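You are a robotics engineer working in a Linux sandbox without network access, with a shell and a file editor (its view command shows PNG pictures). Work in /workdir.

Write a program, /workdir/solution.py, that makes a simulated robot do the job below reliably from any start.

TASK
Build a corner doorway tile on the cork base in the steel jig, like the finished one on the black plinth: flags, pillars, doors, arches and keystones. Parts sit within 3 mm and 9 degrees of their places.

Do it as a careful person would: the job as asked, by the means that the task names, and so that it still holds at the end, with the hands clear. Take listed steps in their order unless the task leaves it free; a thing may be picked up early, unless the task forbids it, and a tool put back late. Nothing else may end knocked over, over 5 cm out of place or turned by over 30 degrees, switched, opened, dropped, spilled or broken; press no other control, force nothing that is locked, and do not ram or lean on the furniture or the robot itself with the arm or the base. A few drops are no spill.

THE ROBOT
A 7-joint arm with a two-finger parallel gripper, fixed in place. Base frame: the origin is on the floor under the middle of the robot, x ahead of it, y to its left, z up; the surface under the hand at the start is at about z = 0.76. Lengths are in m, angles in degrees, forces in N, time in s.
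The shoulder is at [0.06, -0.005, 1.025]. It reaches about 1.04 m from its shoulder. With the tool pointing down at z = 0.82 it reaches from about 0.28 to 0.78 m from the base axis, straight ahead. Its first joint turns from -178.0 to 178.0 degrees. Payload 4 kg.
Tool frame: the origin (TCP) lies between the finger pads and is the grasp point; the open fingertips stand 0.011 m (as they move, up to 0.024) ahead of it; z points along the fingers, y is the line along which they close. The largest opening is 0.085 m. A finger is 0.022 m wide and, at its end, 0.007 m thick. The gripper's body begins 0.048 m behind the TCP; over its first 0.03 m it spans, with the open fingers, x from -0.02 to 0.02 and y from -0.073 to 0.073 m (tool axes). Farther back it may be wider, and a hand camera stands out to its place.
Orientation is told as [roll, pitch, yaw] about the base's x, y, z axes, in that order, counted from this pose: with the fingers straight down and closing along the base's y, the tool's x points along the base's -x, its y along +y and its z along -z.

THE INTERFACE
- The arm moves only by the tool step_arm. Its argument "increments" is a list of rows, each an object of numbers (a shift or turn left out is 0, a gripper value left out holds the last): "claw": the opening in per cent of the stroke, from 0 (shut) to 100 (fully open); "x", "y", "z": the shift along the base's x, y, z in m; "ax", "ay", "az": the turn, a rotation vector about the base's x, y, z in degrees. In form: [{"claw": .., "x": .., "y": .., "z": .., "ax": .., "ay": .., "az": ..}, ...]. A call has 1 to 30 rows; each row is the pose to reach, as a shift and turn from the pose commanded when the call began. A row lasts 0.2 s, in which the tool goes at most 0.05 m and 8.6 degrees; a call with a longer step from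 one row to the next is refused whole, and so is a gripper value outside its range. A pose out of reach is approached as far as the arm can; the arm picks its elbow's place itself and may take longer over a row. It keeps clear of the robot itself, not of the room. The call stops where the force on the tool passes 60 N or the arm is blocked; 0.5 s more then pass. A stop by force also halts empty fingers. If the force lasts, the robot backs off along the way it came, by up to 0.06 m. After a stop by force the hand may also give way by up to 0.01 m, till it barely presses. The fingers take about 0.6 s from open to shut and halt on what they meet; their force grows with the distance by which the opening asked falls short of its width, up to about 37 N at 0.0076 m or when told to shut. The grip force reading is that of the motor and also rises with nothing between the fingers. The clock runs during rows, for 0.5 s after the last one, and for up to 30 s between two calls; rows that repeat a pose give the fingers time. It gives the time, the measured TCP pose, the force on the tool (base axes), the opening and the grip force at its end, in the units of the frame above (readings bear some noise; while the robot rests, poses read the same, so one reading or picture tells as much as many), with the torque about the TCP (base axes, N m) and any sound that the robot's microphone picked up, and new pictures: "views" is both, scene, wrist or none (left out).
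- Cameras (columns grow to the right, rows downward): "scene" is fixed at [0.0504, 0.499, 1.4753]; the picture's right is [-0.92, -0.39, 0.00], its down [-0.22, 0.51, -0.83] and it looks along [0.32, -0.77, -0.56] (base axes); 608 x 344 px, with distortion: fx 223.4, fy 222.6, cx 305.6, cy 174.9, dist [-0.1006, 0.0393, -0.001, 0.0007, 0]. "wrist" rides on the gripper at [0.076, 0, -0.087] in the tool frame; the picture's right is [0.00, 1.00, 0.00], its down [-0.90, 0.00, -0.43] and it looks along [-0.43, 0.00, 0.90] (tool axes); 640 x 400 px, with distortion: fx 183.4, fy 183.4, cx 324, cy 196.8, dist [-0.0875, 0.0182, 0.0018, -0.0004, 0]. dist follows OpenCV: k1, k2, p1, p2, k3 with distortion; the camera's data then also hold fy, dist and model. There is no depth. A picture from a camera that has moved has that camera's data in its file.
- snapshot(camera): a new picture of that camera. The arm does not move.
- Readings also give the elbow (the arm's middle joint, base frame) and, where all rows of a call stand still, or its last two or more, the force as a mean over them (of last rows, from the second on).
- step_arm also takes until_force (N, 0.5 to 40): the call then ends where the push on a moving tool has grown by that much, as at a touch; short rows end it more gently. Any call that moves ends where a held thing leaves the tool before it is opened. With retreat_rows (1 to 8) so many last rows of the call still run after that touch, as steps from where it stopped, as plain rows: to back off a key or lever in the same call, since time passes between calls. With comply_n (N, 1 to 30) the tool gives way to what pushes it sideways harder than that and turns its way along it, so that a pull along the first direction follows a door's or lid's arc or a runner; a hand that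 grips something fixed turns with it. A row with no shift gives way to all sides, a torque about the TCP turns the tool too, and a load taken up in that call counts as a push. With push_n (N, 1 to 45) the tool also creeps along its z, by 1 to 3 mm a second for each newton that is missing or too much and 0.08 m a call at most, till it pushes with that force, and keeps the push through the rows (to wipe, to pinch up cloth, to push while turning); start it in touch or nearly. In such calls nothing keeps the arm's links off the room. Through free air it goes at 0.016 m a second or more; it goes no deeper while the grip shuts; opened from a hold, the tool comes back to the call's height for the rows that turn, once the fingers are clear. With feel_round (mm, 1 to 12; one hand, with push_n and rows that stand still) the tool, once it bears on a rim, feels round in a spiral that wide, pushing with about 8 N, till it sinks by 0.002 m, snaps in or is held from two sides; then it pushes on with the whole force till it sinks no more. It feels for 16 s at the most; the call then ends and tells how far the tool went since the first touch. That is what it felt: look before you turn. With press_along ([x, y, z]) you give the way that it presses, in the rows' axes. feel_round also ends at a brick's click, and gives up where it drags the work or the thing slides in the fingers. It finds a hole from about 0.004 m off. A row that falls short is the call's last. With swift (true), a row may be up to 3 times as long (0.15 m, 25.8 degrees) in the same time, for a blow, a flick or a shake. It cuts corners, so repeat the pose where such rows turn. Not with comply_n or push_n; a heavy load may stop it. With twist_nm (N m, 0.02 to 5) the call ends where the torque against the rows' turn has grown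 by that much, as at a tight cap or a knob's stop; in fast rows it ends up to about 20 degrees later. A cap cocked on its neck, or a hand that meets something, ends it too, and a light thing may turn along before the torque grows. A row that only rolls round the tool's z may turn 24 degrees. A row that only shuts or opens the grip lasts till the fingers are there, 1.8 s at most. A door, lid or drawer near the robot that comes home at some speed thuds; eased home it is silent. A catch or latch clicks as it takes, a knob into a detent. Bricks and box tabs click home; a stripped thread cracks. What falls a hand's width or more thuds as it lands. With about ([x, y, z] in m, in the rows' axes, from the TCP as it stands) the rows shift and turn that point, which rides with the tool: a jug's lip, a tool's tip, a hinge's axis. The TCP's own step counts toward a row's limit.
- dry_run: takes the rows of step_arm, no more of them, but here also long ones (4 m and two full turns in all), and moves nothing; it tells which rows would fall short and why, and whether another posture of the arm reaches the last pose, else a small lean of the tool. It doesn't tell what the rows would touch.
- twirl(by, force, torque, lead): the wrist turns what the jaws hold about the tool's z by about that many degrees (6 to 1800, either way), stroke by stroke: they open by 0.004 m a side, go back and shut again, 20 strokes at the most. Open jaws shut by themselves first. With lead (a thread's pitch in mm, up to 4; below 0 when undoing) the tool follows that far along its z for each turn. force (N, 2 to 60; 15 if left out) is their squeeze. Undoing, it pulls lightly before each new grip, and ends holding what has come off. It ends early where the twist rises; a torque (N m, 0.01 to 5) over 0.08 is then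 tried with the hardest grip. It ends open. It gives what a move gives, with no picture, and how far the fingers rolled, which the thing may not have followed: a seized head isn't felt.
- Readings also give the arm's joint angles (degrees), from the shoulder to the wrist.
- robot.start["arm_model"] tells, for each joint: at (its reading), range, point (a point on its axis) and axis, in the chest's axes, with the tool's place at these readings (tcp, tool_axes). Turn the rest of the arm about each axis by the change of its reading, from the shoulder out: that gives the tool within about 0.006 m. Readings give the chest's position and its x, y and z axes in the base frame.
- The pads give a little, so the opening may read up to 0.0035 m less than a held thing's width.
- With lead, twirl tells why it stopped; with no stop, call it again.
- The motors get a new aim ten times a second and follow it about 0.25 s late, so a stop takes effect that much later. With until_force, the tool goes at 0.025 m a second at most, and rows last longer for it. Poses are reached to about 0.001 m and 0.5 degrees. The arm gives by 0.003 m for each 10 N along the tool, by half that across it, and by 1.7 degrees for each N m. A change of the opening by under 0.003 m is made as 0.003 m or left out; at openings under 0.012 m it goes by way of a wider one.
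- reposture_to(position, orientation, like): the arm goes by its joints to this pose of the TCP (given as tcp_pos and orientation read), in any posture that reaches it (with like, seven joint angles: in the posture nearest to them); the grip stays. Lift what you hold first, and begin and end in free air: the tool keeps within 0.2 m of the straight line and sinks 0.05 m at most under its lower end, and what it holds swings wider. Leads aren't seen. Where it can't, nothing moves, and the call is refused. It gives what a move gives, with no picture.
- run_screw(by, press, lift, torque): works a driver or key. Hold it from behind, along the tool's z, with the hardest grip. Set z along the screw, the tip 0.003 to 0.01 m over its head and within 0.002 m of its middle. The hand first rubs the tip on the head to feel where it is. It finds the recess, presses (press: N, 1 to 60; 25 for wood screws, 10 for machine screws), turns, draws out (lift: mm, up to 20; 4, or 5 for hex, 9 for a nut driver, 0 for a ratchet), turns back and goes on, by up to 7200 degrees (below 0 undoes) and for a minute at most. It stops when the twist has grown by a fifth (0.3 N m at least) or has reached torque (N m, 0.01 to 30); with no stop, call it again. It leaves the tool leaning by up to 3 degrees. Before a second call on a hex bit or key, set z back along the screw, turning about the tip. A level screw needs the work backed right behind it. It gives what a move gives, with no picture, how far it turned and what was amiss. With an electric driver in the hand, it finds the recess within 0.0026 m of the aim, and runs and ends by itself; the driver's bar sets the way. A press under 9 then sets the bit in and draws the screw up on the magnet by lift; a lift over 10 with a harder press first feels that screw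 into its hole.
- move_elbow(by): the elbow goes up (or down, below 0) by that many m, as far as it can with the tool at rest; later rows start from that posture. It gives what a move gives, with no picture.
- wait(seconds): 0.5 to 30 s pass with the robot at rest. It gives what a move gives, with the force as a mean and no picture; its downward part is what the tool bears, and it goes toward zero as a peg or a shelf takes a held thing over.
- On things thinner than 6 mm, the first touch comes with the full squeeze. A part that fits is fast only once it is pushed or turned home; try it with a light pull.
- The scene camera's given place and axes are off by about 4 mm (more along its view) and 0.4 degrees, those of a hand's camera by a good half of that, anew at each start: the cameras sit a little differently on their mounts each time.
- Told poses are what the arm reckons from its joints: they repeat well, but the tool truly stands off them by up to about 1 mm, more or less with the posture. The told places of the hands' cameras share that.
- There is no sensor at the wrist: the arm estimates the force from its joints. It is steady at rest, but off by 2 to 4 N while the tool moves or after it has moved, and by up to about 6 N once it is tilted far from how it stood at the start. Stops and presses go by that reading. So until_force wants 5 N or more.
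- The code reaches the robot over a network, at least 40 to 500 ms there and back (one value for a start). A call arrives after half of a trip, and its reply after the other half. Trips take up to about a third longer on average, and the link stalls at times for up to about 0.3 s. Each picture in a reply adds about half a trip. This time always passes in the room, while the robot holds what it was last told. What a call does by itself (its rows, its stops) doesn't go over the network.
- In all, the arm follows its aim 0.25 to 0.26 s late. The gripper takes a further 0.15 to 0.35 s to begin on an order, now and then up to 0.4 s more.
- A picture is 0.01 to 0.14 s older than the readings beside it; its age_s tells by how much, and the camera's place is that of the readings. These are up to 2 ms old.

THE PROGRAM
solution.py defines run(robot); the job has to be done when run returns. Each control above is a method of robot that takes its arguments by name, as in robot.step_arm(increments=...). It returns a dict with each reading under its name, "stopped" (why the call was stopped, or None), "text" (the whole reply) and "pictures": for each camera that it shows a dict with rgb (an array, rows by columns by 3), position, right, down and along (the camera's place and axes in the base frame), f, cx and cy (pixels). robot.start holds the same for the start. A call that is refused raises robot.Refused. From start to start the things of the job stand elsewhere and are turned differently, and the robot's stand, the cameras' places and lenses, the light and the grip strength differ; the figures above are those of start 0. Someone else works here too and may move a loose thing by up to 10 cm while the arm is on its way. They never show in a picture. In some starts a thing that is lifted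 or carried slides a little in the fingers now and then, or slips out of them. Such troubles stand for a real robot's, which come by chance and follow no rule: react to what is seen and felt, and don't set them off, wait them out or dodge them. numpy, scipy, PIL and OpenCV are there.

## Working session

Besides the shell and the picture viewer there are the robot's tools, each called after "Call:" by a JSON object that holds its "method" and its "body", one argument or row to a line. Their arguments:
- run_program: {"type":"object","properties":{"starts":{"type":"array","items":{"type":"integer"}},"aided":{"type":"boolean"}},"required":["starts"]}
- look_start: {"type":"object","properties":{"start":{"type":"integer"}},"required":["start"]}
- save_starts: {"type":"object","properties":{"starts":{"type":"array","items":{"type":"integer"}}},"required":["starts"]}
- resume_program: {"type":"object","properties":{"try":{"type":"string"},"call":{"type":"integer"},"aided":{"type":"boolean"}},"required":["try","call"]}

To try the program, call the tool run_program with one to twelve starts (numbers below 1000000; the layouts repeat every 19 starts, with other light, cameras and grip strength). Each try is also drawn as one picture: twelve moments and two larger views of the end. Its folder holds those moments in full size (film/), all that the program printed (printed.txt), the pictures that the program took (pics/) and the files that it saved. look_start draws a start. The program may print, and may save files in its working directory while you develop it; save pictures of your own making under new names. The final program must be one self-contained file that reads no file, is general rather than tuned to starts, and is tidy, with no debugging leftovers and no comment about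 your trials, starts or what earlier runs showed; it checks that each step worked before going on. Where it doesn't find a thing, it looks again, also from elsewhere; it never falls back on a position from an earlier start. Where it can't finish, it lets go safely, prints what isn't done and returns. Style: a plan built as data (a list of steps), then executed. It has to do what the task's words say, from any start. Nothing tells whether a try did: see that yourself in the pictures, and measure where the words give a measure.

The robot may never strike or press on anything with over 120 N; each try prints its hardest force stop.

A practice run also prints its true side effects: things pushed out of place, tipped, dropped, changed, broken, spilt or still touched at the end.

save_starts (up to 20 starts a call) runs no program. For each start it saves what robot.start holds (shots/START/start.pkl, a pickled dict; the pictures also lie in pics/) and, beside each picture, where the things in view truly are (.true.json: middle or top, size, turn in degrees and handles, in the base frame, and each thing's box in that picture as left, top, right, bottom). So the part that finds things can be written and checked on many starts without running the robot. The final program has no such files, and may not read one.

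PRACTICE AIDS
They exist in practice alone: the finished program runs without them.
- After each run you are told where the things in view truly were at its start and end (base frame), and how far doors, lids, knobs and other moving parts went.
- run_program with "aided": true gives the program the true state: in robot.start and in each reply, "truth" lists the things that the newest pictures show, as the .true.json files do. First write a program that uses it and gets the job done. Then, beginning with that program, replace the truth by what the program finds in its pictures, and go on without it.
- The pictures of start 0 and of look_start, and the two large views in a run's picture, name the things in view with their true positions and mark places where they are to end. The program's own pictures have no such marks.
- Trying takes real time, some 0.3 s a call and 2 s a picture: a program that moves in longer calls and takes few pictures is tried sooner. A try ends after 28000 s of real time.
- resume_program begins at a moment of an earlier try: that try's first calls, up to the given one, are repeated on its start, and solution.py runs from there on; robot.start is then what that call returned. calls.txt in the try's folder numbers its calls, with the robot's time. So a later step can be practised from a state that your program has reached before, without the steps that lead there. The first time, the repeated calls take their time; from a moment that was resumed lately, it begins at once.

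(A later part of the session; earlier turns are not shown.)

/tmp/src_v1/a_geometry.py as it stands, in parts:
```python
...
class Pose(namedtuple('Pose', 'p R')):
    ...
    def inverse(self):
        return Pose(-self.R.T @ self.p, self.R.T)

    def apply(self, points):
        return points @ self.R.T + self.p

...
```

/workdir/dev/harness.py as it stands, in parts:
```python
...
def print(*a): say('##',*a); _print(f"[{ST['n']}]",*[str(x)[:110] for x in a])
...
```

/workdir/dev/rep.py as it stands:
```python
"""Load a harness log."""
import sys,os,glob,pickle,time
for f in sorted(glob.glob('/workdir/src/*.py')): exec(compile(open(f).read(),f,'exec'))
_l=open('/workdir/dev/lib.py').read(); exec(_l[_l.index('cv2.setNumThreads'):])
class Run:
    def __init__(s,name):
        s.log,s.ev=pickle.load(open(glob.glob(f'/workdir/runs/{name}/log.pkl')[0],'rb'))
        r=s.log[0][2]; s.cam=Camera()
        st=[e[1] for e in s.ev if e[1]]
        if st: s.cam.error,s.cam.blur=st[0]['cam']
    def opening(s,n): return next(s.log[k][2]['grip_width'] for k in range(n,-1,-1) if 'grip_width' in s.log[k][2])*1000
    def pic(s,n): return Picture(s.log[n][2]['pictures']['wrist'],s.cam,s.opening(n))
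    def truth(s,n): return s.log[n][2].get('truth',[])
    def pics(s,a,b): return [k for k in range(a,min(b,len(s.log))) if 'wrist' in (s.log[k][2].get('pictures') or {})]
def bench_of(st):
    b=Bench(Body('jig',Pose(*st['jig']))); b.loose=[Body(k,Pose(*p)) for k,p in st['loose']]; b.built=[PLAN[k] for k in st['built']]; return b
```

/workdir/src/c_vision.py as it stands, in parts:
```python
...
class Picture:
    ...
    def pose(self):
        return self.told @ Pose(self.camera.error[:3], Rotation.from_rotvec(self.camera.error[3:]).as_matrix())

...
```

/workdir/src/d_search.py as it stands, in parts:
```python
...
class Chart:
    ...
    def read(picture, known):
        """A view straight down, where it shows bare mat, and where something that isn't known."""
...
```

```bash
cd /workdir; sed -n '/== corner flag/,/== corner pillar/p' runs/018_start308/diag.txt | cut -c1-230; echo ...; sed -n '/== second keystone/,$p' runs/018_start308/diag.txt | grep -v sits | cut -c1-230
```

```text
[131 257s] == corner flag 0.1s at [-167.  -53.    3.] r 537 up [0. 0. 1.] slack 7 direct
[138 266s]   examine q 0.86 moved [-0.  -0.1  0. ] 0.0 truth d [1.2 0.8 0.2] yaw -0.0 tilt 0
[142 272s]   took w 36.7 hold-nominal [0.8 0.  0.4]
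[143 277s] DROP holed flag row 14 of 21 at [-64.  23.  72.]
[144 278s] ## corner flag: DROP TEST
[176 312s]   jig q 0.91 [0.6 0.3 0. ] 0.1 z 0.0
[184 330s]   jig q 0.91 [-0.2 -0.2 -0.1] -0.0 z -0.1
[184 330s]   sits inner flag q 0.90 [0. 0. 0.] 0.0 
[184 330s]   sits first jamb flag q 0.87 [0. 0. 0.] 0.0 
[184 330s]   sits second jamb flag q 0.88 [0. 0. 0.] 0.0 
[184 330s]   sits corner flag q -10.78 [ 0.4 -0.1 -4.6] 16.7 
[184 330s]   suspects [-85.  29.   8.] [-199.  111.    7.] [-5.  4. 21.] [-31.  29.  44.] [-54.  37.  21.] [-176.  104.   22.]
[184 330s]     id holed flag q 0.75 g 6003 [-84.  28.   4.] [0. 0. 1.]
[184 330s] survey 20s cpu missing [] built 3 cam [ 0.5  2.  -0.1  0.2 -0.   0. ] 1.10 []
[184 330s] == corner flag 0.2s at [-84.  28.   4.] r 583 up [0. 0. 1.] slack 4 direct
[190 355s]   examine q 0.67 moved [ 0.2 -0.2  0. ] 0.9 truth d [0.7 0.1 5.2] yaw 0.5 tilt 10
[196 362s]   took w 37.6 hold-nominal [0.7 0.  0.1]
[198 364s]   jig q 0.84 [0.1 0.2 0.3] 0.1 z 0.2
[198 364s]   hold CHANGED [ 0.7 -3.8] 5.7 to seat [ 0.  -0.7 36.9] truth d [0.4 0.4 1.1] yaw -0.0 tilt 10
[202 386s]   FEEL 1.5 from [ 0.2 -0.2 12. ] went [0.6 0.1 3.5] 18s
[205 388s]   jig q 0.37 [0. 0. 0.] 0.0 z 0.2
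[205 388s] ## corner flag: the jig is not where it was
[243 432s]   jig q -0.71 [0. 0. 0.] 0.0 z 0.0
[243 432s]   jig q 0.89 [-0.2 -0.2  0. ] -0.1 z 0.0
[251 452s]   jig q 0.91 [ 0.1 -0.  -0.1] -0.0 z -0.1
[251 452s]   sits inner flag q 0.89 [0. 0. 0.] 0.0 
[251 452s]   sits first jamb flag q 0.85 [0. 0. 0.] 0.0 
[251 452s]   sits second jamb flag q 0.86 [0. 0. 0.] 0.0 
[251 452s]   sits corner flag q -10.38 [ 0.5 -0.1 -4.4] 16.8 
[251 452s] survey 9s cpu missing [] built 3 cam [ 0.5  2.  -0.1  0.2 -0.   0. ] 1.10 []
[251 452s] == corner flag 0.1s at [-79.  -1.   4.] r 557 up [0. 0. 1.] slack 7 direct
[257 465s]   examine q 0.78 moved [0.2 0.5 0. ] 0.7 truth d [0.6 0.2 5.2] yaw 0.4 tilt 11
[260 471s]   took w 37.2 hold-nominal [-0.5  0.   0.3]
[262 474s]   jig q 0.84 [-0.   0.2 -0. ] 0.1 z -0.1
[262 474s]   hold CHANGED [ 0.6 -2.9] 10.1 to seat [ 0.5 -0.1 35.6] truth d [ 0.5 -0.3  1.7] yaw 0.4 tilt 11
[262 474s] ## regrasp corner flag
[264 479s]   hold same [-0.  0.] 0.0 to seat [-173.3  -91.7    3. ] truth d [ 0.3 -0.7  1.4] yaw 1.2 tilt 4
[268 484s] == corner flag 0.1s at [139. -98.   4.] r 490 up [0. 0. 1.] slack 7 direct
[274 491s]   examine q 0.85 moved [-0.2 -1.2  0. ] 0.5 truth d [1.6 0.2 0.2] yaw -0.5 tilt 0
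[278 496s]   took w 36.7 hold-nominal [0.2 0.  0.1]
[280 500s]   jig q 0.85 [ 0.2  0.2 -0. ] -0.1 z -0.1
[280 500s]   hold same [-0. -0.] 0.0 to seat [ 0.5 -0.3 33.3] truth d [0.3 0.7 1. ] yaw 0.3 tilt 1
[289 512s]   jig q 0.87 [-0.  -0.1  0.1] 0.0 z -0.0
[289 512s]   sits corner flag q 0.87 [0. 0. 0.] 0.0 truth d [ 0.9 -0.5  0.2] yaw 0.3 tilt 0
[291 516s] == corner pillar 0.1s at [-86. -96.  38.] r 463 up [0. 0. 1.] slack 7 direct
...
[694 1168s] == second keystone 0.1s at [  11. -175.    8.] r 384 up [0. 0. 1.] slack 7 direct
[700 1176s]   examine q 0.87 moved [0.  0.3 0. ] 0.3 truth d [0.5 0.3 0. ] yaw -179.2 tilt 0
[703 1180s]   took w 21.1 hold-nominal [ 0.2  0.  -0.1]
[704 1185s] DROP keystone row 14 of 18 at [-18. -10. 141.]
[705 1186s] ## second keystone: DROP TEST
[737 1217s]   jig q 0.82 [0.1 0.4 0. ] -0.0 z 0.0
[745 1234s]   jig q 0.84 [ 0.  -0.  -0.2] 0.1 z -0.2
[745 1234s]   suspects [-21.  39.  22.] [-76. 142.   8.] [ -6. -30.  29.] [-36. -42.  12.] [42. 40. 13.] [-17.   5.  70.]
[754 1257s]     id keystone q 0.29 g 1349 [-74. 138.   8.] [ 0.  0. -1.]
[763 1282s]     id keystone q 0.26 g 1274 [-74. 141.   8.] [ 0.  0. -1.]
[763 1282s]     id keystone q 0.37 g 1943 [-73. 141.   0.] [0.9 0.5 0.2]
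[763 1282s]     id keystone q 0.39 g 906 [ -3. -32.  10.] [ 0. -1.  0.]
[772 1311s]     id keystone q 0.68 g 2032 [ -5. -32.  32.] [ 0.1  1.  -0.1]
[772 1311s] survey 59s cpu missing [] built 12 cam [ 0.5  2.  -0.1  0.2 -0.   0. ] 1.10 [('key', -5, -32, 32, 95)]
[772 1311s] ## Stopped: the keystone lies where the fingers cannot take it.
[773 1332s] ## Not done: second keystone
```

```bash
cd /workdir; cut -c1-230 runs/018_start317/diag.txt | head -90
```

```text
[0 0s] /workdir/runs/018_start317 ['stopped', 'text', 'time_s', 'tcp_pos', 'orientation', 'ft_force', 'torque', 'grip_width', 'gripper_force', 'joint angles', 'elbow', 'chest position', 'chest axes', 'truth', 'pictures', 'arm_mode
[50 67s] survey 38s cpu missing [] built 0 cam [ 1.3 -1.2 -1.  -0.  -0.1 -0. ] 0.95 []
[50 67s] == inner flag 0.1s at [-158.  -59.    4.] r 694 up [0. 0. 1.] slack 7 direct
[56 108s]   examine q 0.79 moved [0.4 0.1 0. ] 0.1 truth d [-1.5  0.5  0.2] yaw -0.0 tilt 0
[62 116s]   took w 36.6 hold-nominal [-0.1  0.  -0.5]
[62 116s] drops {2, 4, 8, 10, 12}
[64 120s]   jig q 0.88 [-0.4  0.3  0.3] -0.0 z 0.3
[64 120s]   hold same [0. 0.] -0.0 to seat [-0.1  0.4 16.2] truth d [-1.   0.5  0.7] yaw -0.0 tilt 0
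[75 137s]   jig q 0.85 [-0.1 -0.5  0.4] 0.0 z 0.7
[75 137s]   sits inner flag q 0.83 [ 0.6 -0.6 -0.2] 1.6 truth d [-0.1  0.4 -0.5] yaw 0.1 tilt 0
[77 140s] == first jamb flag 982.0s at [  -4. -128.    3.] r 572 up [0. 0. 1.] slack 7 turn: close [1. 0. 0.] slants 40 50 -> up [0. 1. 0.] at [330. -90.  18.]
[84 182s]   examine q 0.79 moved [ 0.1 -0.2  0. ] 0.1 truth d [-0.6  0.9  0.2] yaw -0.1 tilt 0
[88 188s]   took w 36.6 hold-nominal [0.  0.  0.3]
[91 198s]   hold same [0. 0.] -0.0 to seat [-310.9  109.6   19.9] truth d [-0.2 -0.3  0.6] yaw 0.3 tilt 90
[95 204s] == first jamb flag 194.5s at [-119.  112.    3.] r 835 up [0. 0. 1.] slack 7 turn: close [-1. -0. -0.] slants 50 40 -> up [0. 1. 0.] at [  -0. -120.   18.]
[101 246s]   examine q 0.79 moved [-0.  -0.1  0. ] 0.0 truth d [-0.6 -0.5  0.2] yaw -0.2 tilt 0
[105 251s]   took w 36.6 hold-nominal [ 0.6  0.  -0.8]
[107 256s]   hold same [-0. -0.] 0.0 to seat [ 19.1 139.7  18.6] truth d [-0.1 -0.3 -1.1] yaw -0.2 tilt 90
[111 263s] == first jamb flag 128.0s at [  -0. -120.   18.] r 578 up [0. 1. 0.] slack 7 turn: close [-0. -0. -1.] slants 0 0 -> up [0. 1. 0.] at [  -0. -120.   18.]
[118 303s]   examine q 0.66 moved [-0.4  0.3  0. ] 0.9 truth d [-0.1 -0.1 -0.3] yaw -0.9 tilt 90
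[122 309s]   took w 9.2 hold-nominal [0.5 0.  0.2]
[124 310s]   hold same [ 0. -0.] -0.0 to seat [ 19.4 138.8  16.3] truth d [-0.4 -0.4  0.3] yaw 0.3 tilt 90
[128 316s] == first jamb flag 127.4s at [  -0. -120.   18.] r 578 up [0. 1. 0.] slack 7 turn: close [-0. -0. -1.] slants 0 0 -> up [0. 1. 0.] at [  -0. -120.   18.]
[134 354s]   examine q 0.65 moved [-0.7 -0.2  0. ] 0.5 truth d [ 0.2 -0.5 -0.3] yaw -0.5 tilt 90
[140 361s]   took w 9.2 hold-nominal [-0.6  0.   0.2]
[142 363s]   hold same [0. 0.] -0.0 to seat [ 19.2 139.3  16.1] truth d [-0.3 -1.   0.4] yaw -0.3 tilt 90
[146 369s] == first jamb flag 129.1s at [  -0. -120.   18.] r 578 up [0. 1. 0.] slack 7 turn: close [-0. -0. -1.] slants 0 0 -> up [0. 1. 0.] at [  -0. -120.   18.]
[152 406s]   examine q 0.66 moved [-0.2 -0.8  0. ] 0.3 truth d [-0.2 -0.  -0.3] yaw -0.3 tilt 90
[155 411s]   took w 9.2 hold-nominal [-0.2  0.  -0.3]
[157 413s]   hold same [-0.  0.] 0.0 to seat [ 19.4 139.4  16.6] truth d [-0.4 -1.  -0.1] yaw -0.5 tilt 89
[161 419s] == first jamb flag 128.2s at [  -0. -120.   18.] r 578 up [0. 1. 0.] slack 7 turn: close [-0. -0. -1.] slants 0 0 -> up [0. 1. 0.] at [  -0. -120.   18.]
[167 456s]   examine q 0.66 moved [-0.4 -0.4  0. ] 0.5 truth d [-0.1 -0.3 -0.3] yaw -0.5 tilt 90
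[172 463s]   took w 8.9 hold-nominal [-0.1  0.  -0.1]
[174 465s]   hold same [0. 0.] -0.0 to seat [ 18.7 139.5  16. ] truth d [-0.7 -1.1  0.5] yaw 0.0 tilt 90
[178 470s] == first jamb flag 120.8s at [  -0. -120.   18.] r 578 up [0. 1. 0.] slack 7 turn: close [-0. -0. -1.] slants 0 0 -> up [0. 1. 0.] at [  -0. -120.   18.]
[184 508s]   examine q 0.67 moved [-0.3 -0.3  0. ] 0.1 truth d [-0.2 -0.4 -0.3] yaw -0.1 tilt 90
[190 515s]   took w 9.2 hold-nominal [-0.3  0.  -0.1]
[192 517s]   hold same [0. 0.] 0.0 to seat [ 19.3 139.8  15.6] truth d [-0.3 -1.5  0.9] yaw 0.0 tilt 90
[196 522s] == first jamb flag 125.5s at [  -0. -120.   18.] r 578 up [0. 1. 0.] slack 7 turn: close [-0. -0. -1.] slants 0 0 -> up [0. 1. 0.] at [  -0. -120.   18.]
[202 560s]   examine q 0.65 moved [-0.4 -1.   0. ] 0.5 truth d [-0.  -0.8 -0.3] yaw -0.5 tilt 90
[206 566s]   took w 8.9 hold-nominal [ 0.1  0.  -0.7]
[208 567s]   hold same [0. 0.] 0.0 to seat [ 19.3 138.8  15.9] truth d [-0.3 -0.4  0.6] yaw 0.1 tilt 90
[212 573s] == first jamb flag 140.0s at [  -0. -120.   18.] r 578 up [0. 1. 0.] slack 7 turn: close [-0. -0. -1.] slants 0 0 -> up [0. 1. 0.] at [  -0. -120.   18.]
[218 611s]   examine q 0.67 moved [-0.2  0.1  0. ] 0.5 truth d [-0.3  0.1 -0.3] yaw -0.5 tilt 90
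[221 616s]   took w 8.9 hold-nominal [ 0.2  0.  -0.5]
[223 617s]   hold same [0. 0.] -0.0 to seat [ 20.1 139.6  16.6] truth d [-1.1 -1.3 -0. ] yaw 0.3 tilt 90
[227 624s] == first jamb flag 129.0s at [  -0. -120.   18.] r 578 up [0. 1. 0.] slack 7 turn: close [-0. -0. -1.] slants 0 0 -> up [0. 1. 0.] at [  -0. -120.   18.]
[233 661s]   examine q 0.65 moved [-1.  -0.3  0. ] 0.9 truth d [-0.5 -0.5 -0.3] yaw -0.9 tilt 90
[236 666s]   took w 9.2 hold-nominal [0.  0.  0.3]
[238 667s]   hold same [ 0. -0.] -0.0 to seat [ 19.3 139.5  15.6] truth d [-0.3 -1.1 -0.1] yaw 0.4 tilt 90
[242 673s] == first jamb flag 134.8s at [  -0. -120.   18.] r 578 up [0. 1. 0.] slack 7 turn: close [-0. -0. -1.] slants 0 0 -> up [0. 1. 0.] at [  -0. -120.   18.]
[248 711s]   examine q 0.67 moved [-0.4 -0.3  0. ] 0.7 truth d [-0.1 -0.5 -0.3] yaw -0.7 tilt 90
[254 718s]   took w 9.2 hold-nominal [0.1 0.  0.3]
[256 720s]   hold same [-0. -0.] -0.0 to seat [ 19.6 138.9  15.9] truth d [-0.6 -1.5  0.6] yaw 0.2 tilt 90
[260 726s] == first jamb flag 138.0s at [  -0. -120.   18.] r 578 up [0. 1. 0.] slack 7 turn: close [-0. -0. -1.] slants 0 0 -> up [0. 1. 0.] at [  -0. -120.   18.]
[266 763s]   examine q 0.66 moved [-0.4 -0.3  0. ] 1.0 truth d [-0.1 -0.4 -0.3] yaw -1.0 tilt 90
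[270 770s]   took w 9.2 hold-nominal [0.4 0.  0.6]
[272 771s]   hold same [-0. -0.] 0.0 to seat [ 19.6 139.1  15.4] truth d [-0.6 -0.7  0.1] yaw 0.1 tilt 90
[276 777s] == first jamb flag 126.2s at [  -0. -120.   18.] r 578 up [0. 1. 0.] slack 7 turn: close [-0. -0. -1.] slants 0 0 -> up [0. 1. 0.] at [  -0. -120.   18.]
[282 814s]   examine q 0.67 moved [-0.7 -0.3  0. ] 0.4 truth d [ 0.2 -0.4 -0.3] yaw -0.4 tilt 90
[288 822s]   took w 9.2 hold-nominal [-1.   0.  -0.2]
[290 824s]   hold same [ 0. -0.] 0.0 to seat [ 19.  140.   16.3] truth d [-1.  -0.6  0.2] yaw -0.2 tilt 90
[294 830s] == first jamb flag 136.0s at [  -0. -120.   18.] r 578 up [0. 1. 0.] slack 7 turn: close [-0. -0. -1.] slants 0 0 -> up [0. 1. 0.] at [  -0. -120.   18.]
[300 867s]   examine q 0.67 moved [-0.3 -1.1  0. ] 0.4 truth d [-0.1 -0.7 -0.3] yaw -0.4 tilt 90
[304 873s]   took w 8.9 hold-nominal [ 0.3  0.  -0.3]
[306 875s]   hold same [0. 0.] -0.0 to seat [ 18.9 138.9  16.7] truth d [-0.9 -0.5 -0.2] yaw 0.2 tilt 89
[310 881s] == first jamb flag 137.2s at [  -0. -120.   18.] r 578 up [0. 1. 0.] slack 7 turn: close [-0. -0. -1.] slants 0 0 -> up [0. 1. 0.] at [  -0. -120.   18.]
[316 919s]   examine q 0.67 moved [-0.9 -0.4  0. ] 0.4 truth d [-0.5 -0.4 -0.3] yaw -0.4 tilt 90
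[322 927s]   took w 9.2 hold-nominal [-0.2  0.  -0.3]
[324 928s]   hold same [-0. -0.] 0.0 to seat [ 18.8 139.2  16.2] truth d [-0.8 -0.9  0.4] yaw -0.0 tilt 90
[328 934s] == first jamb flag 141.9s at [  -0. -120.   18.] r 578 up [0. 1. 0.] slack 7 turn: close [-0. -0. -1.] slants 0 0 -> up [0. 1. 0.] at [  -0. -120.   18.]
[334 972s]   examine q 0.66 moved [-0.3 -0.9  0. ] 0.3 truth d [-0.2  0.1 -0.3] yaw -0.3 tilt 90
[340 979s]   took w 9.2 hold-nominal [-0.6  0.  -0.8]
[342 981s]   hold same [ 0. -0.] 0.0 to seat [ 19.5 139.6  16.3] truth d [-0.5 -1.2  0.2] yaw -0.0 tilt 90
[346 987s] ## Stopped: the first jamb flag failed again and again.
[347 988s] ## Not done: first jamb flag, second jamb flag, corner flag, corner pillar, first jamb, second jamb, first door, second door, first arch, second arch, first keystone, second keystone
```

```bash
cd /workdir; export OMP_NUM_THREADS=1 OPENBLAS_NUM_THREADS=1; cat > /tmp/t2.py <<'E'
LIB=1; exec(open('/workdir/dev/resurvey.py').read())
R=Run('018_start308'); b=bench_of([e[1] for e in R.ev if e[0]=='survey'][1])
for k in range(190,213):
    f,kw,r=R.log[k]
    if f=='step_arm': print(' ',k,len(kw['increments']),np.round([kw['increments'][-1].get(a,0)*1000 for a in 'xyz'],1),kw.get('until_force'),b.jig.pose.inverse().apply(np.array(r['tcp_pos'])*1000).round(1),r['orientation'],r['ft_force'],r['torque'],r['grip_width'],(r['stopped'] or '')[:40])
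    else: print(k,[(t['name'][:9],b.jig.pose.inverse().apply(np.array(t['centre'])*1000).round(1).tolist(),t['yaw'],t['tilt']) for t in R.truth(k) if 'jig' in t['name'] or 'holed' in t['name']])
print(R.log[201][2]['text'][-500:])
ims=[R.log[k][2]['pictures']['wrist']['rgb'][60:330,150:500,::-1] for k in R.pics(186,206)[-4:]]
cv2.imwrite('/tmp/a.png',cv2.resize(np.vstack([np.hstack(ims[:2]),np.hstack(ims[2:])]),None,fx=1.8,fy=1.8,interpolation=cv2.INTER_CUBIC))
for k in range(19):
    T=[t for f in glob.glob(f'/workdir/runs/*_start*/diag.txt')[:0] for t in []]
E
python3 /tmp/t2.py | cut -c1-260; grep -h -o '"steel tile jig"[^}]*' shots/*/pics/*.true.json | head -3
```

```text
190 [('holed flo', [17.4, 19.5, 16.1], 135.0, 0), ('holed flo', [-20.0, -18.1, 16.1], -45.0, 0), ('holed flo', [-84.5, 29.2, 9.1], -95.0, 10), ('steel til', [-1.0, 1.1, 17.1], -135.0, 0)]
  191 2 [-0.5 -0.7 -6.1] 9 [-90.1  23.4  34.6] [0.2, 0.2, 84.3] [-1.7, -0.5, 0.2] [0.08, -0.16, -0.02] 0.0451 
  192 1 [ 0.7 -0.   0.5] 9 [-90.3  24.4  35.8] [0.1, -0.3, 84.9] [-2.0, -1.0, -0.5] [0.12, -0.29, 0.0] 0.0451 
  193 1 [-0.1  0.5 -0.7] 9 [-91.3  23.7  34.9] [-0.3, 0.3, 84.3] [-1.9, -1.1, -0.5] [0.13, -0.28, -0.05] 0.0451 
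  194 1 [-0.3 -0.7  0.2] 9 [-90.5  24.6  35.1] [0.0, -0.3, 84.9] [-1.5, -0.6, 0.4] [0.04, -0.16, -0.04] 0.0451 
  195 2 [-0.4  0.5 -8.4] 7 [-90.5  23.   26.2] [0.2, 0.1, 84.3] [-0.1, -0.4, 1.2] [0.12, 0.06, -0.02] 0.0451 
  196 1 [0 0 0] None [-90.5  22.7  26.8] [0.2, 0.1, 84.3] [-0.4, -0.8, 0.8] [0.09, 0.1, -0.07] 0.0376 
  197 8 [-46.5 -41.5  44.9] None [-28.5  19.7  71.7] [0.0, 0.1, 44.9] [0.2, -0.8, -0.7] [0.17, 0.1, 0.02] 0.0376 
198 [('holed flo', [17.4, 19.5, 16.1], 135.0, 0), ('holed flo', [-20.0, -18.1, 16.1], -45.0, 0), ('holed flo', [-19.4, 19.4, 54.1], -135.0, 10), ('steel til', [-1.0, 1.1, 17.1], -135.0, 0)]
  199 1 [-1.4 -0.7  0.8] 9 [-27.   19.   72.5] [-0.3, -5.6, 44.7] [-0.1, -0.7, -1.2] [0.04, -0.01, 0.01] 0.0376 
  200 8 [  0.   0. -39.] 6 [-26.8  19.5  48. ] [-0.3, -5.5, 44.6] [1.2, -0.9, -1.0] [0.02, 0.1, -0.07] 0.0376 stopped in row 7: the force on the tool 
  201 2 [0 0 0] None [-26.6  19.4  44.6] [-0.4, -5.6, 44.5] [2.0, -2.7, 7.5] [0.1, 0.18, -0.05] 0.0376 
  202 1 [0. 0. 2.] None [-26.6  19.4  44.5] [-0.3, -5.7, 44.9] [2.8, -3.2, 4.4] [0.02, 0.05, -0.07] 0.0376 
  203 1 [ 0.  0. 10.] None [-27.   15.1  48.2] [0.3, -5.6, 45.1] [0.8, -0.7, -6.1] [0.09, 0.14, 0.07] 0.0376 
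  204 3 [ 2.8 -3.  20.9] None [-27.4  20.   68.7] [-0.1, -5.5, 45.2] [-1.0, -0.6, -6.7] [0.12, -0.26, -0.09] 0.0376 
205 [('holed flo', [13.1, 20.9, 28.1], 135.0, 13), ('holed flo', [-23.6, -17.4, 35.1], -45.0, 13), ('holed flo', [-20.1, 20.1, 50.1], -135.0, 8), ('steel til', [-4.5, 1.8, 31.1], -135.0, 13)]
  206 13 [ 58.1 122.1  -5.3] None [-154.4  -25.4   66.6] [-0.4, -5.6, 79.9] [1.1, -1.0, -1.6] [0.09, 0.21, 0.04] 0.0376 
  207 1 [0.4 0.2 0. ] None [-154.5  -25.7   66.3] [0.1, -5.7, 79.8] [0.7, -1.2, -1.2] [0.18, 0.21, 0.03] 0.0376 
  208 12 [  0.6  -0.1 -57.5] 5 [-155.   -25.5   34.2] [0.2, -5.7, 79.8] [0.6, -1.4, -0.5] [0.26, 0.22, 0.12] 0.0376 stopped in row 8: the force on the tool 
  209 1 [0 0 0] None [-155.2  -25.5   34.3] [0.2, -5.7, 80.3] [0.3, -1.2, -0.4] [0.21, 0.17, 0.13] 0.0455 
  210 2 [ 0.1 -0.  18.3] None [-155.4  -25.    53.4] [0.1, -5.7, 80.4] [0.2, -0.3, -1.3] [0.05, 0.14, 0.03] 0.0455 
  211 4 [ 0.   0.  76.8] None [-154.9  -25.2  130.7] [0.1, -5.7, 80.4] [0.3, -0.3, -2.1] [0.1, 0.12, -0.07] 0.0455 
  212 11 [-144.9  -73.5   89.5] None [ -0.8 -75.7 219.3] [-0.2, -0.1, 134.7] [-0.3, -0.3, -0.3] [0.04, 0.04, 0.03] 0.0851 
 -0.3169, 0.8045]
orientation: [-0.4, -5.6, 44.5]
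ft_force: [2.0, -2.7, 7.5]
mean force: [1.35, -1.06, 7.48]
torque: [0.1, 0.18, -0.05]
grip_width: 0.0376
gripper_force: 29.0
joint angles: [-17.1, 51.5, 37.8, 82.6, -41.0, 59.2, -69.1]
elbow: [0.3748, -0.104, 1.2829]
joints allow a turn about the tool's z of: [120.0, -310.0]
the tool went since the first touch: [-0.0001, 0.0, -0.0027]
chest position: [-0.0001, -0.0001, 1.0248]
chest axes: [[1.0, 0.0, 0.0001], [0.0, 1.0, 0.0], [-0.0001, 0.0, 1.0]]
"steel tile jig", "centre": [0.527, -0.286, 0.777], "size": [0.12, 0.12, 0.033], "yaw": -135.0, "tilt": 0, "foot_top_z": [0.76, 0.793], "box": [268, 182, 296, 201]
"steel tile jig", "centre": [0.527, -0.286, 0.777], "size": [0.12, 0.12, 0.033], "yaw": -135.0, "tilt": 0, "foot_top_z": [0.76, 0.793], "box": [222, 129, 294, 202]
"steel tile jig", "centre": [0.22, -0.525, 0.777], "size": [0.12, 0.12, 0.033], "yaw": -180.0, "tilt": 0, "foot_top_z": [0.76, 0.793], "box": [334, 243, 401, 305]
```

View /tmp/a.png

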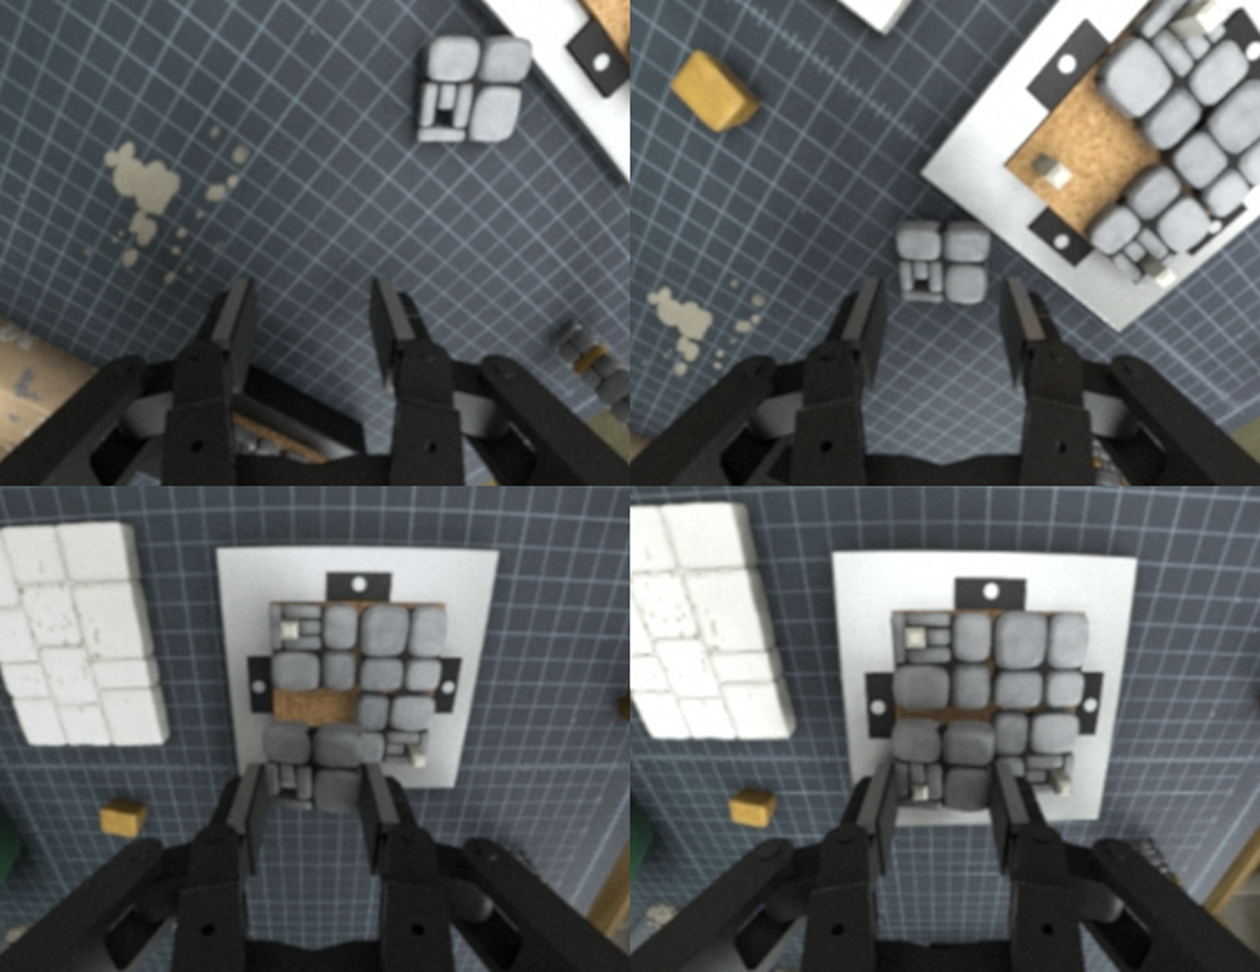

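```bash
cd /workdir; ls; wc -l src/*.py; cat dev/build.sh; cat dev/ed.py
```

```text
data
data_bak1
dev
pics
runs
shots
solution.py
src
src_bak1
src_bak2
start0
   92 src/a_geometry.py
  171 src/b_shapes.py
  236 src/c_vision.py
  234 src/d_search.py
  125 src/e_arm.py
  157 src/f_grasps.py
  172 src/g_bench.py
  418 src/h_job.py
  108 src/y_patterns.py
 1713 total
#!/bin/bash
# build.sh [extra dev files...]
cd /workdir; cat src/*.py "$@" > solution.py; python3 -c "import ast;ast.parse(open('solution.py').read())"; wc solution.py
def sub(p,a,b):
    p='/workdir/'+p; s=open(p).read(); assert s.count(a)==1,(p,a,s.count(a)); open(p,'w').write(s.replace(a,b))
def between(p,a,b,new):
    p='/workdir/'+p; s=open(p).read(); i=s.index(a); j=s.index(b,i) if b else len(s); open(p,'w').write(s[:i]+new+s[j:])
A,B,C,D,E,F,G,H=('src/'+n+'.py' for n in 'a_geometry b_shapes c_vision d_search e_arm f_grasps g_bench h_job'.split())
```

```bash
cd /workdir; cat src/a_geometry.py src/b_shapes.py
```

```text
import base64
import bz2
import functools
import itertools
import math
from collections import Counter, namedtuple

import cv2
import numpy as np
from scipy import ndimage
from scipy.spatial import ConvexHull, cKDTree
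from scipy.spatial.transform import Rotation

TABLE = 760.0
SHOULDER = np.array([60.0, 0.0, 1025.0])
X, Y, UP = np.eye(3)
FLAT = np.array([1.0, 1.0, 0.0])


# ---------------------------------------------------------------- geometry

def turn(vector):
    return Rotation.from_rotvec(vector, degrees=True).as_matrix()


def rz(angle):
    c, s = math.cos(math.radians(angle)), math.sin(math.radians(angle))
    return np.array([[c, -s, 0], [s, c, 0], [0, 0, 1.0]])


def ry(angle):
    c, s = math.cos(math.radians(angle)), math.sin(math.radians(angle))
    return np.array([[c, 0, s], [0, 1.0, 0], [-s, 0, c]])


def turn_between(a, b):
    return Rotation.from_matrix(b @ a.T).as_rotvec(degrees=True)


def length(v):
    return float(np.linalg.norm(v))


def unit(v):
    return v / length(v)


def heading(v):
    return math.degrees(math.atan2(v[1], v[0]))


def angle_between(a, b):
    return math.degrees(math.atan2(length(np.cross(a, b)), a @ b))


def wrap(angle, period=360.0):
    return (angle + period / 2) % period - period / 2


def at_height(p, z):
    return np.array([p[0], p[1], z], float)


def aligning(a, b):
    """The shortest turn that takes the direction a to b."""
    axis = np.cross(a, b)
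    if length(axis) < 1e-6:
        axis = np.cross(a, np.eye(3)[np.argmin(np.abs(a))])
    return turn(unit(axis) * angle_between(a, b))


class Pose(namedtuple('Pose', 'p R')):
    def __matmul__(self, other):
        return Pose(self.p + self.R @ other.p, self.R @ other.R)

    def inverse(self):
        return Pose(-self.R.T @ self.p, self.R.T)

    def apply(self, points):
        return points @ self.R.T + self.p

    def shifted(self, by):
        return Pose(self.p + by, self.R)

    def twisted(self, twist, about):
        """Shifted by twist[:3] and turned by twist[3:] (radians) about a point."""
        R = Rotation.from_rotvec(twist[3:]).as_matrix()
        return Pose(about + twist[:3] + R @ (self.p - about), R @ self.R)


def level_pose(x, y, z, yaw):
    return Pose(np.array([x, y, z], float), rz(yaw))


# ---------------------------------------------------------------- the things
# Colours are (brightness, warmth), both counted in the brightness of the mat.

MAT, STONE, OCHRE, CREAM = (1.0, 0.0), (1.9, 0.27), (1.6, 1.3), (2.3, 0.65)
STEEL, BLACK, CORK, BEECH, OAK = (2.4, 0.37), (0.5, 0.1), (1.65, 1.15), (1.5, 0.93), (0.75, 0.17)


def box(x, y, z, colour=STONE):
    return np.array(list(itertools.product(x, y, z)), float), colour


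def prism(outline, half_depth, colour=STONE):
    return np.array([(x, y, z) for x, z in outline for y in (-half_depth, half_depth)], float), colour


def slab(x, y):
    """A stretch of a flag, whose outer edges and corners are rounded."""
    rings = ((17.3, 0), (18.3, 1.2), (18.3, 6.4), (17.3, 7.6))
    whole = [rz(a) @ (half, side * (half - 3.5), z) for half, z in rings for a in (0, 90, 180, 270) for side in (-1, 1)]
    return np.unique(np.clip(whole, *zip(x, y, (0, 9))).round(3), axis=0), STONE


def peg(x, y, foot, top, colour=CREAM):
    rings = ((3.1, foot), (3.1, top - 3), (2.2, top))
    return np.array([(x + a * r, y + b * r, z) for r, z in rings for a in (-1, 1) for b in (-1, 1)]), colour


def stud(x, y, foot, top):
    return np.array([(x, y, z) + rz(a) @ X * 2.9 for a in range(0, 360, 45) for z in (foot, top)]), STEEL


def around(*pieces):
    return [(corners @ rz(a).T, colour) for corners, colour in pieces for a in (0, 90, 180, 270)]


PIECES = {
    'plain flag': [slab((-19, 19), (-19, 19))],
    'holed flag': [slab((-19, -12.8), (-19, 19)), slab((-6.2, 19), (-19, 19)), slab((-12.8, -6.2), (-19, 6.2)), slab((-12.8, -6.2), (12.8, 19))],
    'pillar': [box((-9.2, 5.6), (-5.6, 9.2), (0, 75.2)), box((5.6, 9.2), (4.2, 9.2), (0, 75.2)),
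               box((-9.2, -4.2), (-9.2, -5.6), (0, 75.2)), box((4.2, 9.2), (-9.2, -4.2), (0, 75.2))],
    'jamb': [box((-5.6, 9.2), (-9.2, 9.2), (0, 47.2)), box((-9.2, -5.6), (4.2, 9.2), (0, 47.2)),
             box((-9.2, -5.6), (-9.2, -4.2), (0, 47.2)), peg(0, 0, 47.2, 55.6)],
    'door': [box((-21.8, 21.8), (-2.8, 2.8), (0, 46.6), OAK),
             prism([(-19, 46.6), (19, 46.6), (13, 54.7), (5, 58.9), (-5, 58.9), (-13, 54.7)], 2.8, OAK)],
    'arch': [prism([(-26.5, 1.5), (-14.3, 12.3), (-17, 26.8), (-26.5, 26.8)], 9.2),
             prism([(-1.7, 12.3), (11.5, 0), (29.5, 0), (29.5, 26.8), (1, 26.8)], 9.2),
             box((-14.5, -1.5), (-9.2, 9.2), (12.3, 16)), box((-30, -26.5), (-2.9, 2.9), (0, 26.8))],
    'keystone': [prism([(-5.7, 0), (5.7, 0), (8.4, 15.9), (-8.4, 15.9)], 10.2, OCHRE)],
    'holder': [box((-30, 30), (-17.3, 17.3), (0, 18.8), BEECH), box((-30, 30), (24.7, 43), (0, 18.8), BEECH),
               box((-30, 30), (-43, -24.7), (0, 18.8), BEECH), box((-29, 29), (-25, 25), (0, 5), BLACK)],
    'jig': [box((-59.9, 59.9), (-59.9, 59.9), (0, 6.4), STEEL), box((-38, 38), (-38, 38), (6.4, 12), CORK),
            *around(box((38, 49.8), (-13.8, 13.8), (6.4, 9.6), BLACK), stud(45, 0, 9.6, 10.9)),
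            peg(-28.5, 28.5, 12, 33), peg(28.5, 28.5, 12, 33), peg(-28.5, -28.5, 12, 33), peg(19, -19, 12, 16.6)],
}
FLAGS = ('plain flag', 'holed flag')


class Shape:
    """A solid made of convex pieces, with its stones' pattern where it has one."""

    def __init__(self, kind):
        self.pieces, sides, planes, colours, side_of = [], {}, [], [], []
        for corners, colour in PIECES[kind]:
            own = np.unique(ConvexHull(corners).equations.round(4) + 0.0, axis=0)
            self.pieces.append((corners, slice(len(planes), len(planes) + len(own))))
            for plane in own:
                planes.append(plane)
                colours.append(colour)
                side_of.append(sides.setdefault((colour, *plane[:3].round()), len(sides)))
        self.planes, self.colours, self.side_of = np.array(planes), np.float32(colours), np.array(side_of)
        self.corners = np.vstack([corners for corners, _ in self.pieces])
        self.low, self.high = self.corners.min(0), self.corners.max(0)
        self.centre = (self.low + self.high) / 2
        self.radius = np.linalg.norm(self.corners - self.centre, axis=1).max()
        self.pattern, self.rests = None, [UP]
        if kind not in ('jig', 'holder'):
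            counts = np.round(self.high - self.low).astype(int) + 1
            self.pitch = (self.high - self.low) / (counts - 1)
            grid = self.low + self.pitch * np.moveaxis(np.indices(counts), 0, -1)
            inside = self.outside_by(grid) < 0.5
            self.shell = inside & ~ndimage.binary_erosion(inside)
            self.skin = grid[self.shell]
            self.balance = grid[inside].mean(0)
            self.rests += [up for up in self.steady_faces() if angle_between(up, UP) > 5]

    def steady_faces(self):
        """The directions that point up in each of the ways that the solid can lie."""
        for plane in np.unique(ConvexHull(self.corners).equations.round(3) + 0.0, axis=0):
            up = -unit(plane[:3])
            corners = (self.corners - self.balance) @ aligning(up, UP).T
            low = corners[:, 2].min()
            foot = ConvexHull(corners[corners[:, 2] < low + 0.2, :2])
            if foot.equations[:, 2].max() < 0.11 * low:
                yield up

    def outside_by(self, points):
        beyond = points @ self.planes[:, :3].T + self.planes[:, 3]
        return np.min([beyond[..., own].max(-1) for _, own in self.pieces], axis=0)

    def paint(self, colours):
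        """Spread one colour for each point of the skin over a grid of half the pitch."""
        volume = np.zeros(self.shell.shape + (2,), np.float32)
        volume[self.shell] = colours
        volume = volume[tuple(ndimage.distance_transform_edt(~self.shell, return_distances=False, return_indices=True))]
        self.pattern = ndimage.zoom(volume, [(2 * n - 1) / n for n in self.shell.shape] + [1], order=1)

    def colour_at(self, points, faces):
        if self.pattern is None:
            return self.colours[faces]
        cells = np.clip(np.rint(2 * (points - self.low) / self.pitch).astype(int), 0, np.array(self.pattern.shape[:3]) - 1)
        return self.pattern[tuple(cells.T)]


SHAPES = {kind: Shape(kind) for kind in PIECES}


class Body:
    def __init__(self, kind, pose):
        self.kind, self.shape, self.pose = kind, SHAPES[kind], pose

    @property
    def centre(self):
        return self.pose.apply(self.shape.centre)

    @property
    def corners(self):
        return self.pose.apply(self.shape.corners)

    @property
    def tilt(self):
        return angle_between(self.pose.R[:, 2], UP)

    @property
    def glow(self):
        """How much warm light falls on its sides from below: the holder throws that on a door that stands in it."""
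        return 3.6 if self.kind == 'door' and abs(self.pose.p[2] - TABLE - 5) < 1 and self.tilt < 5 else 0.0

    def at(self, pose):
        return Body(self.kind, pose)


def lying(kind, R, place):
    """A body of this attitude on the table, its middle over a place."""
    shape = SHAPES[kind]
    return Body(kind, Pose(at_height(place[:2] - (R @ shape.centre)[:2], TABLE - (shape.corners @ R[2]).min()), R))


def tip_ahead(opening):
    """How far the fingertips stand ahead of the TCP."""
    return math.sqrt(57.15 ** 2 - (opening / 2 - 5) ** 2) - 33.1


def hand_boxes(opening):
    """The hand as boxes in the tool's frame: fingers, linkage and palm, then body, socket, camera and wrist."""
    h, t = opening / 2, tip_ahead(opening)
    finger = [((-11, 11), (h, h + 7.5), (t - 20, t)), ((-12, 12), (h, h + 14), (t - 38, t - 20)),
              ((-19, 19), (min(h, 8), h + 32), (t - 62, t - 38))]
    rest = [((-20, 20), (-73, 73), (-95, t - 62)), ((-38, 38), (-46, 46), (-160, -78)), ((-60, -38), (-16, 16), (-120, -78)),
            ((38, 106), (-23, 23), (-135, -76)), ((-48, 100), (-48, 48), (-310, -150))]
    return finger + [(x, (-y[1], -y[0]), z) for x, y, z in finger] + rest


def box_points(spans, pitch):
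    """Points all over the faces of a box."""
    axes = [np.linspace(a, b, 2 + int((b - a) / pitch)) for a, b in spans]
    grid = np.stack(np.meshgrid(*axes, indexing='ij'), -1)
    shell = np.ones(grid.shape[:3], bool)
    shell[1:-1, 1:-1, 1:-1] = False
    return grid[shell]
```

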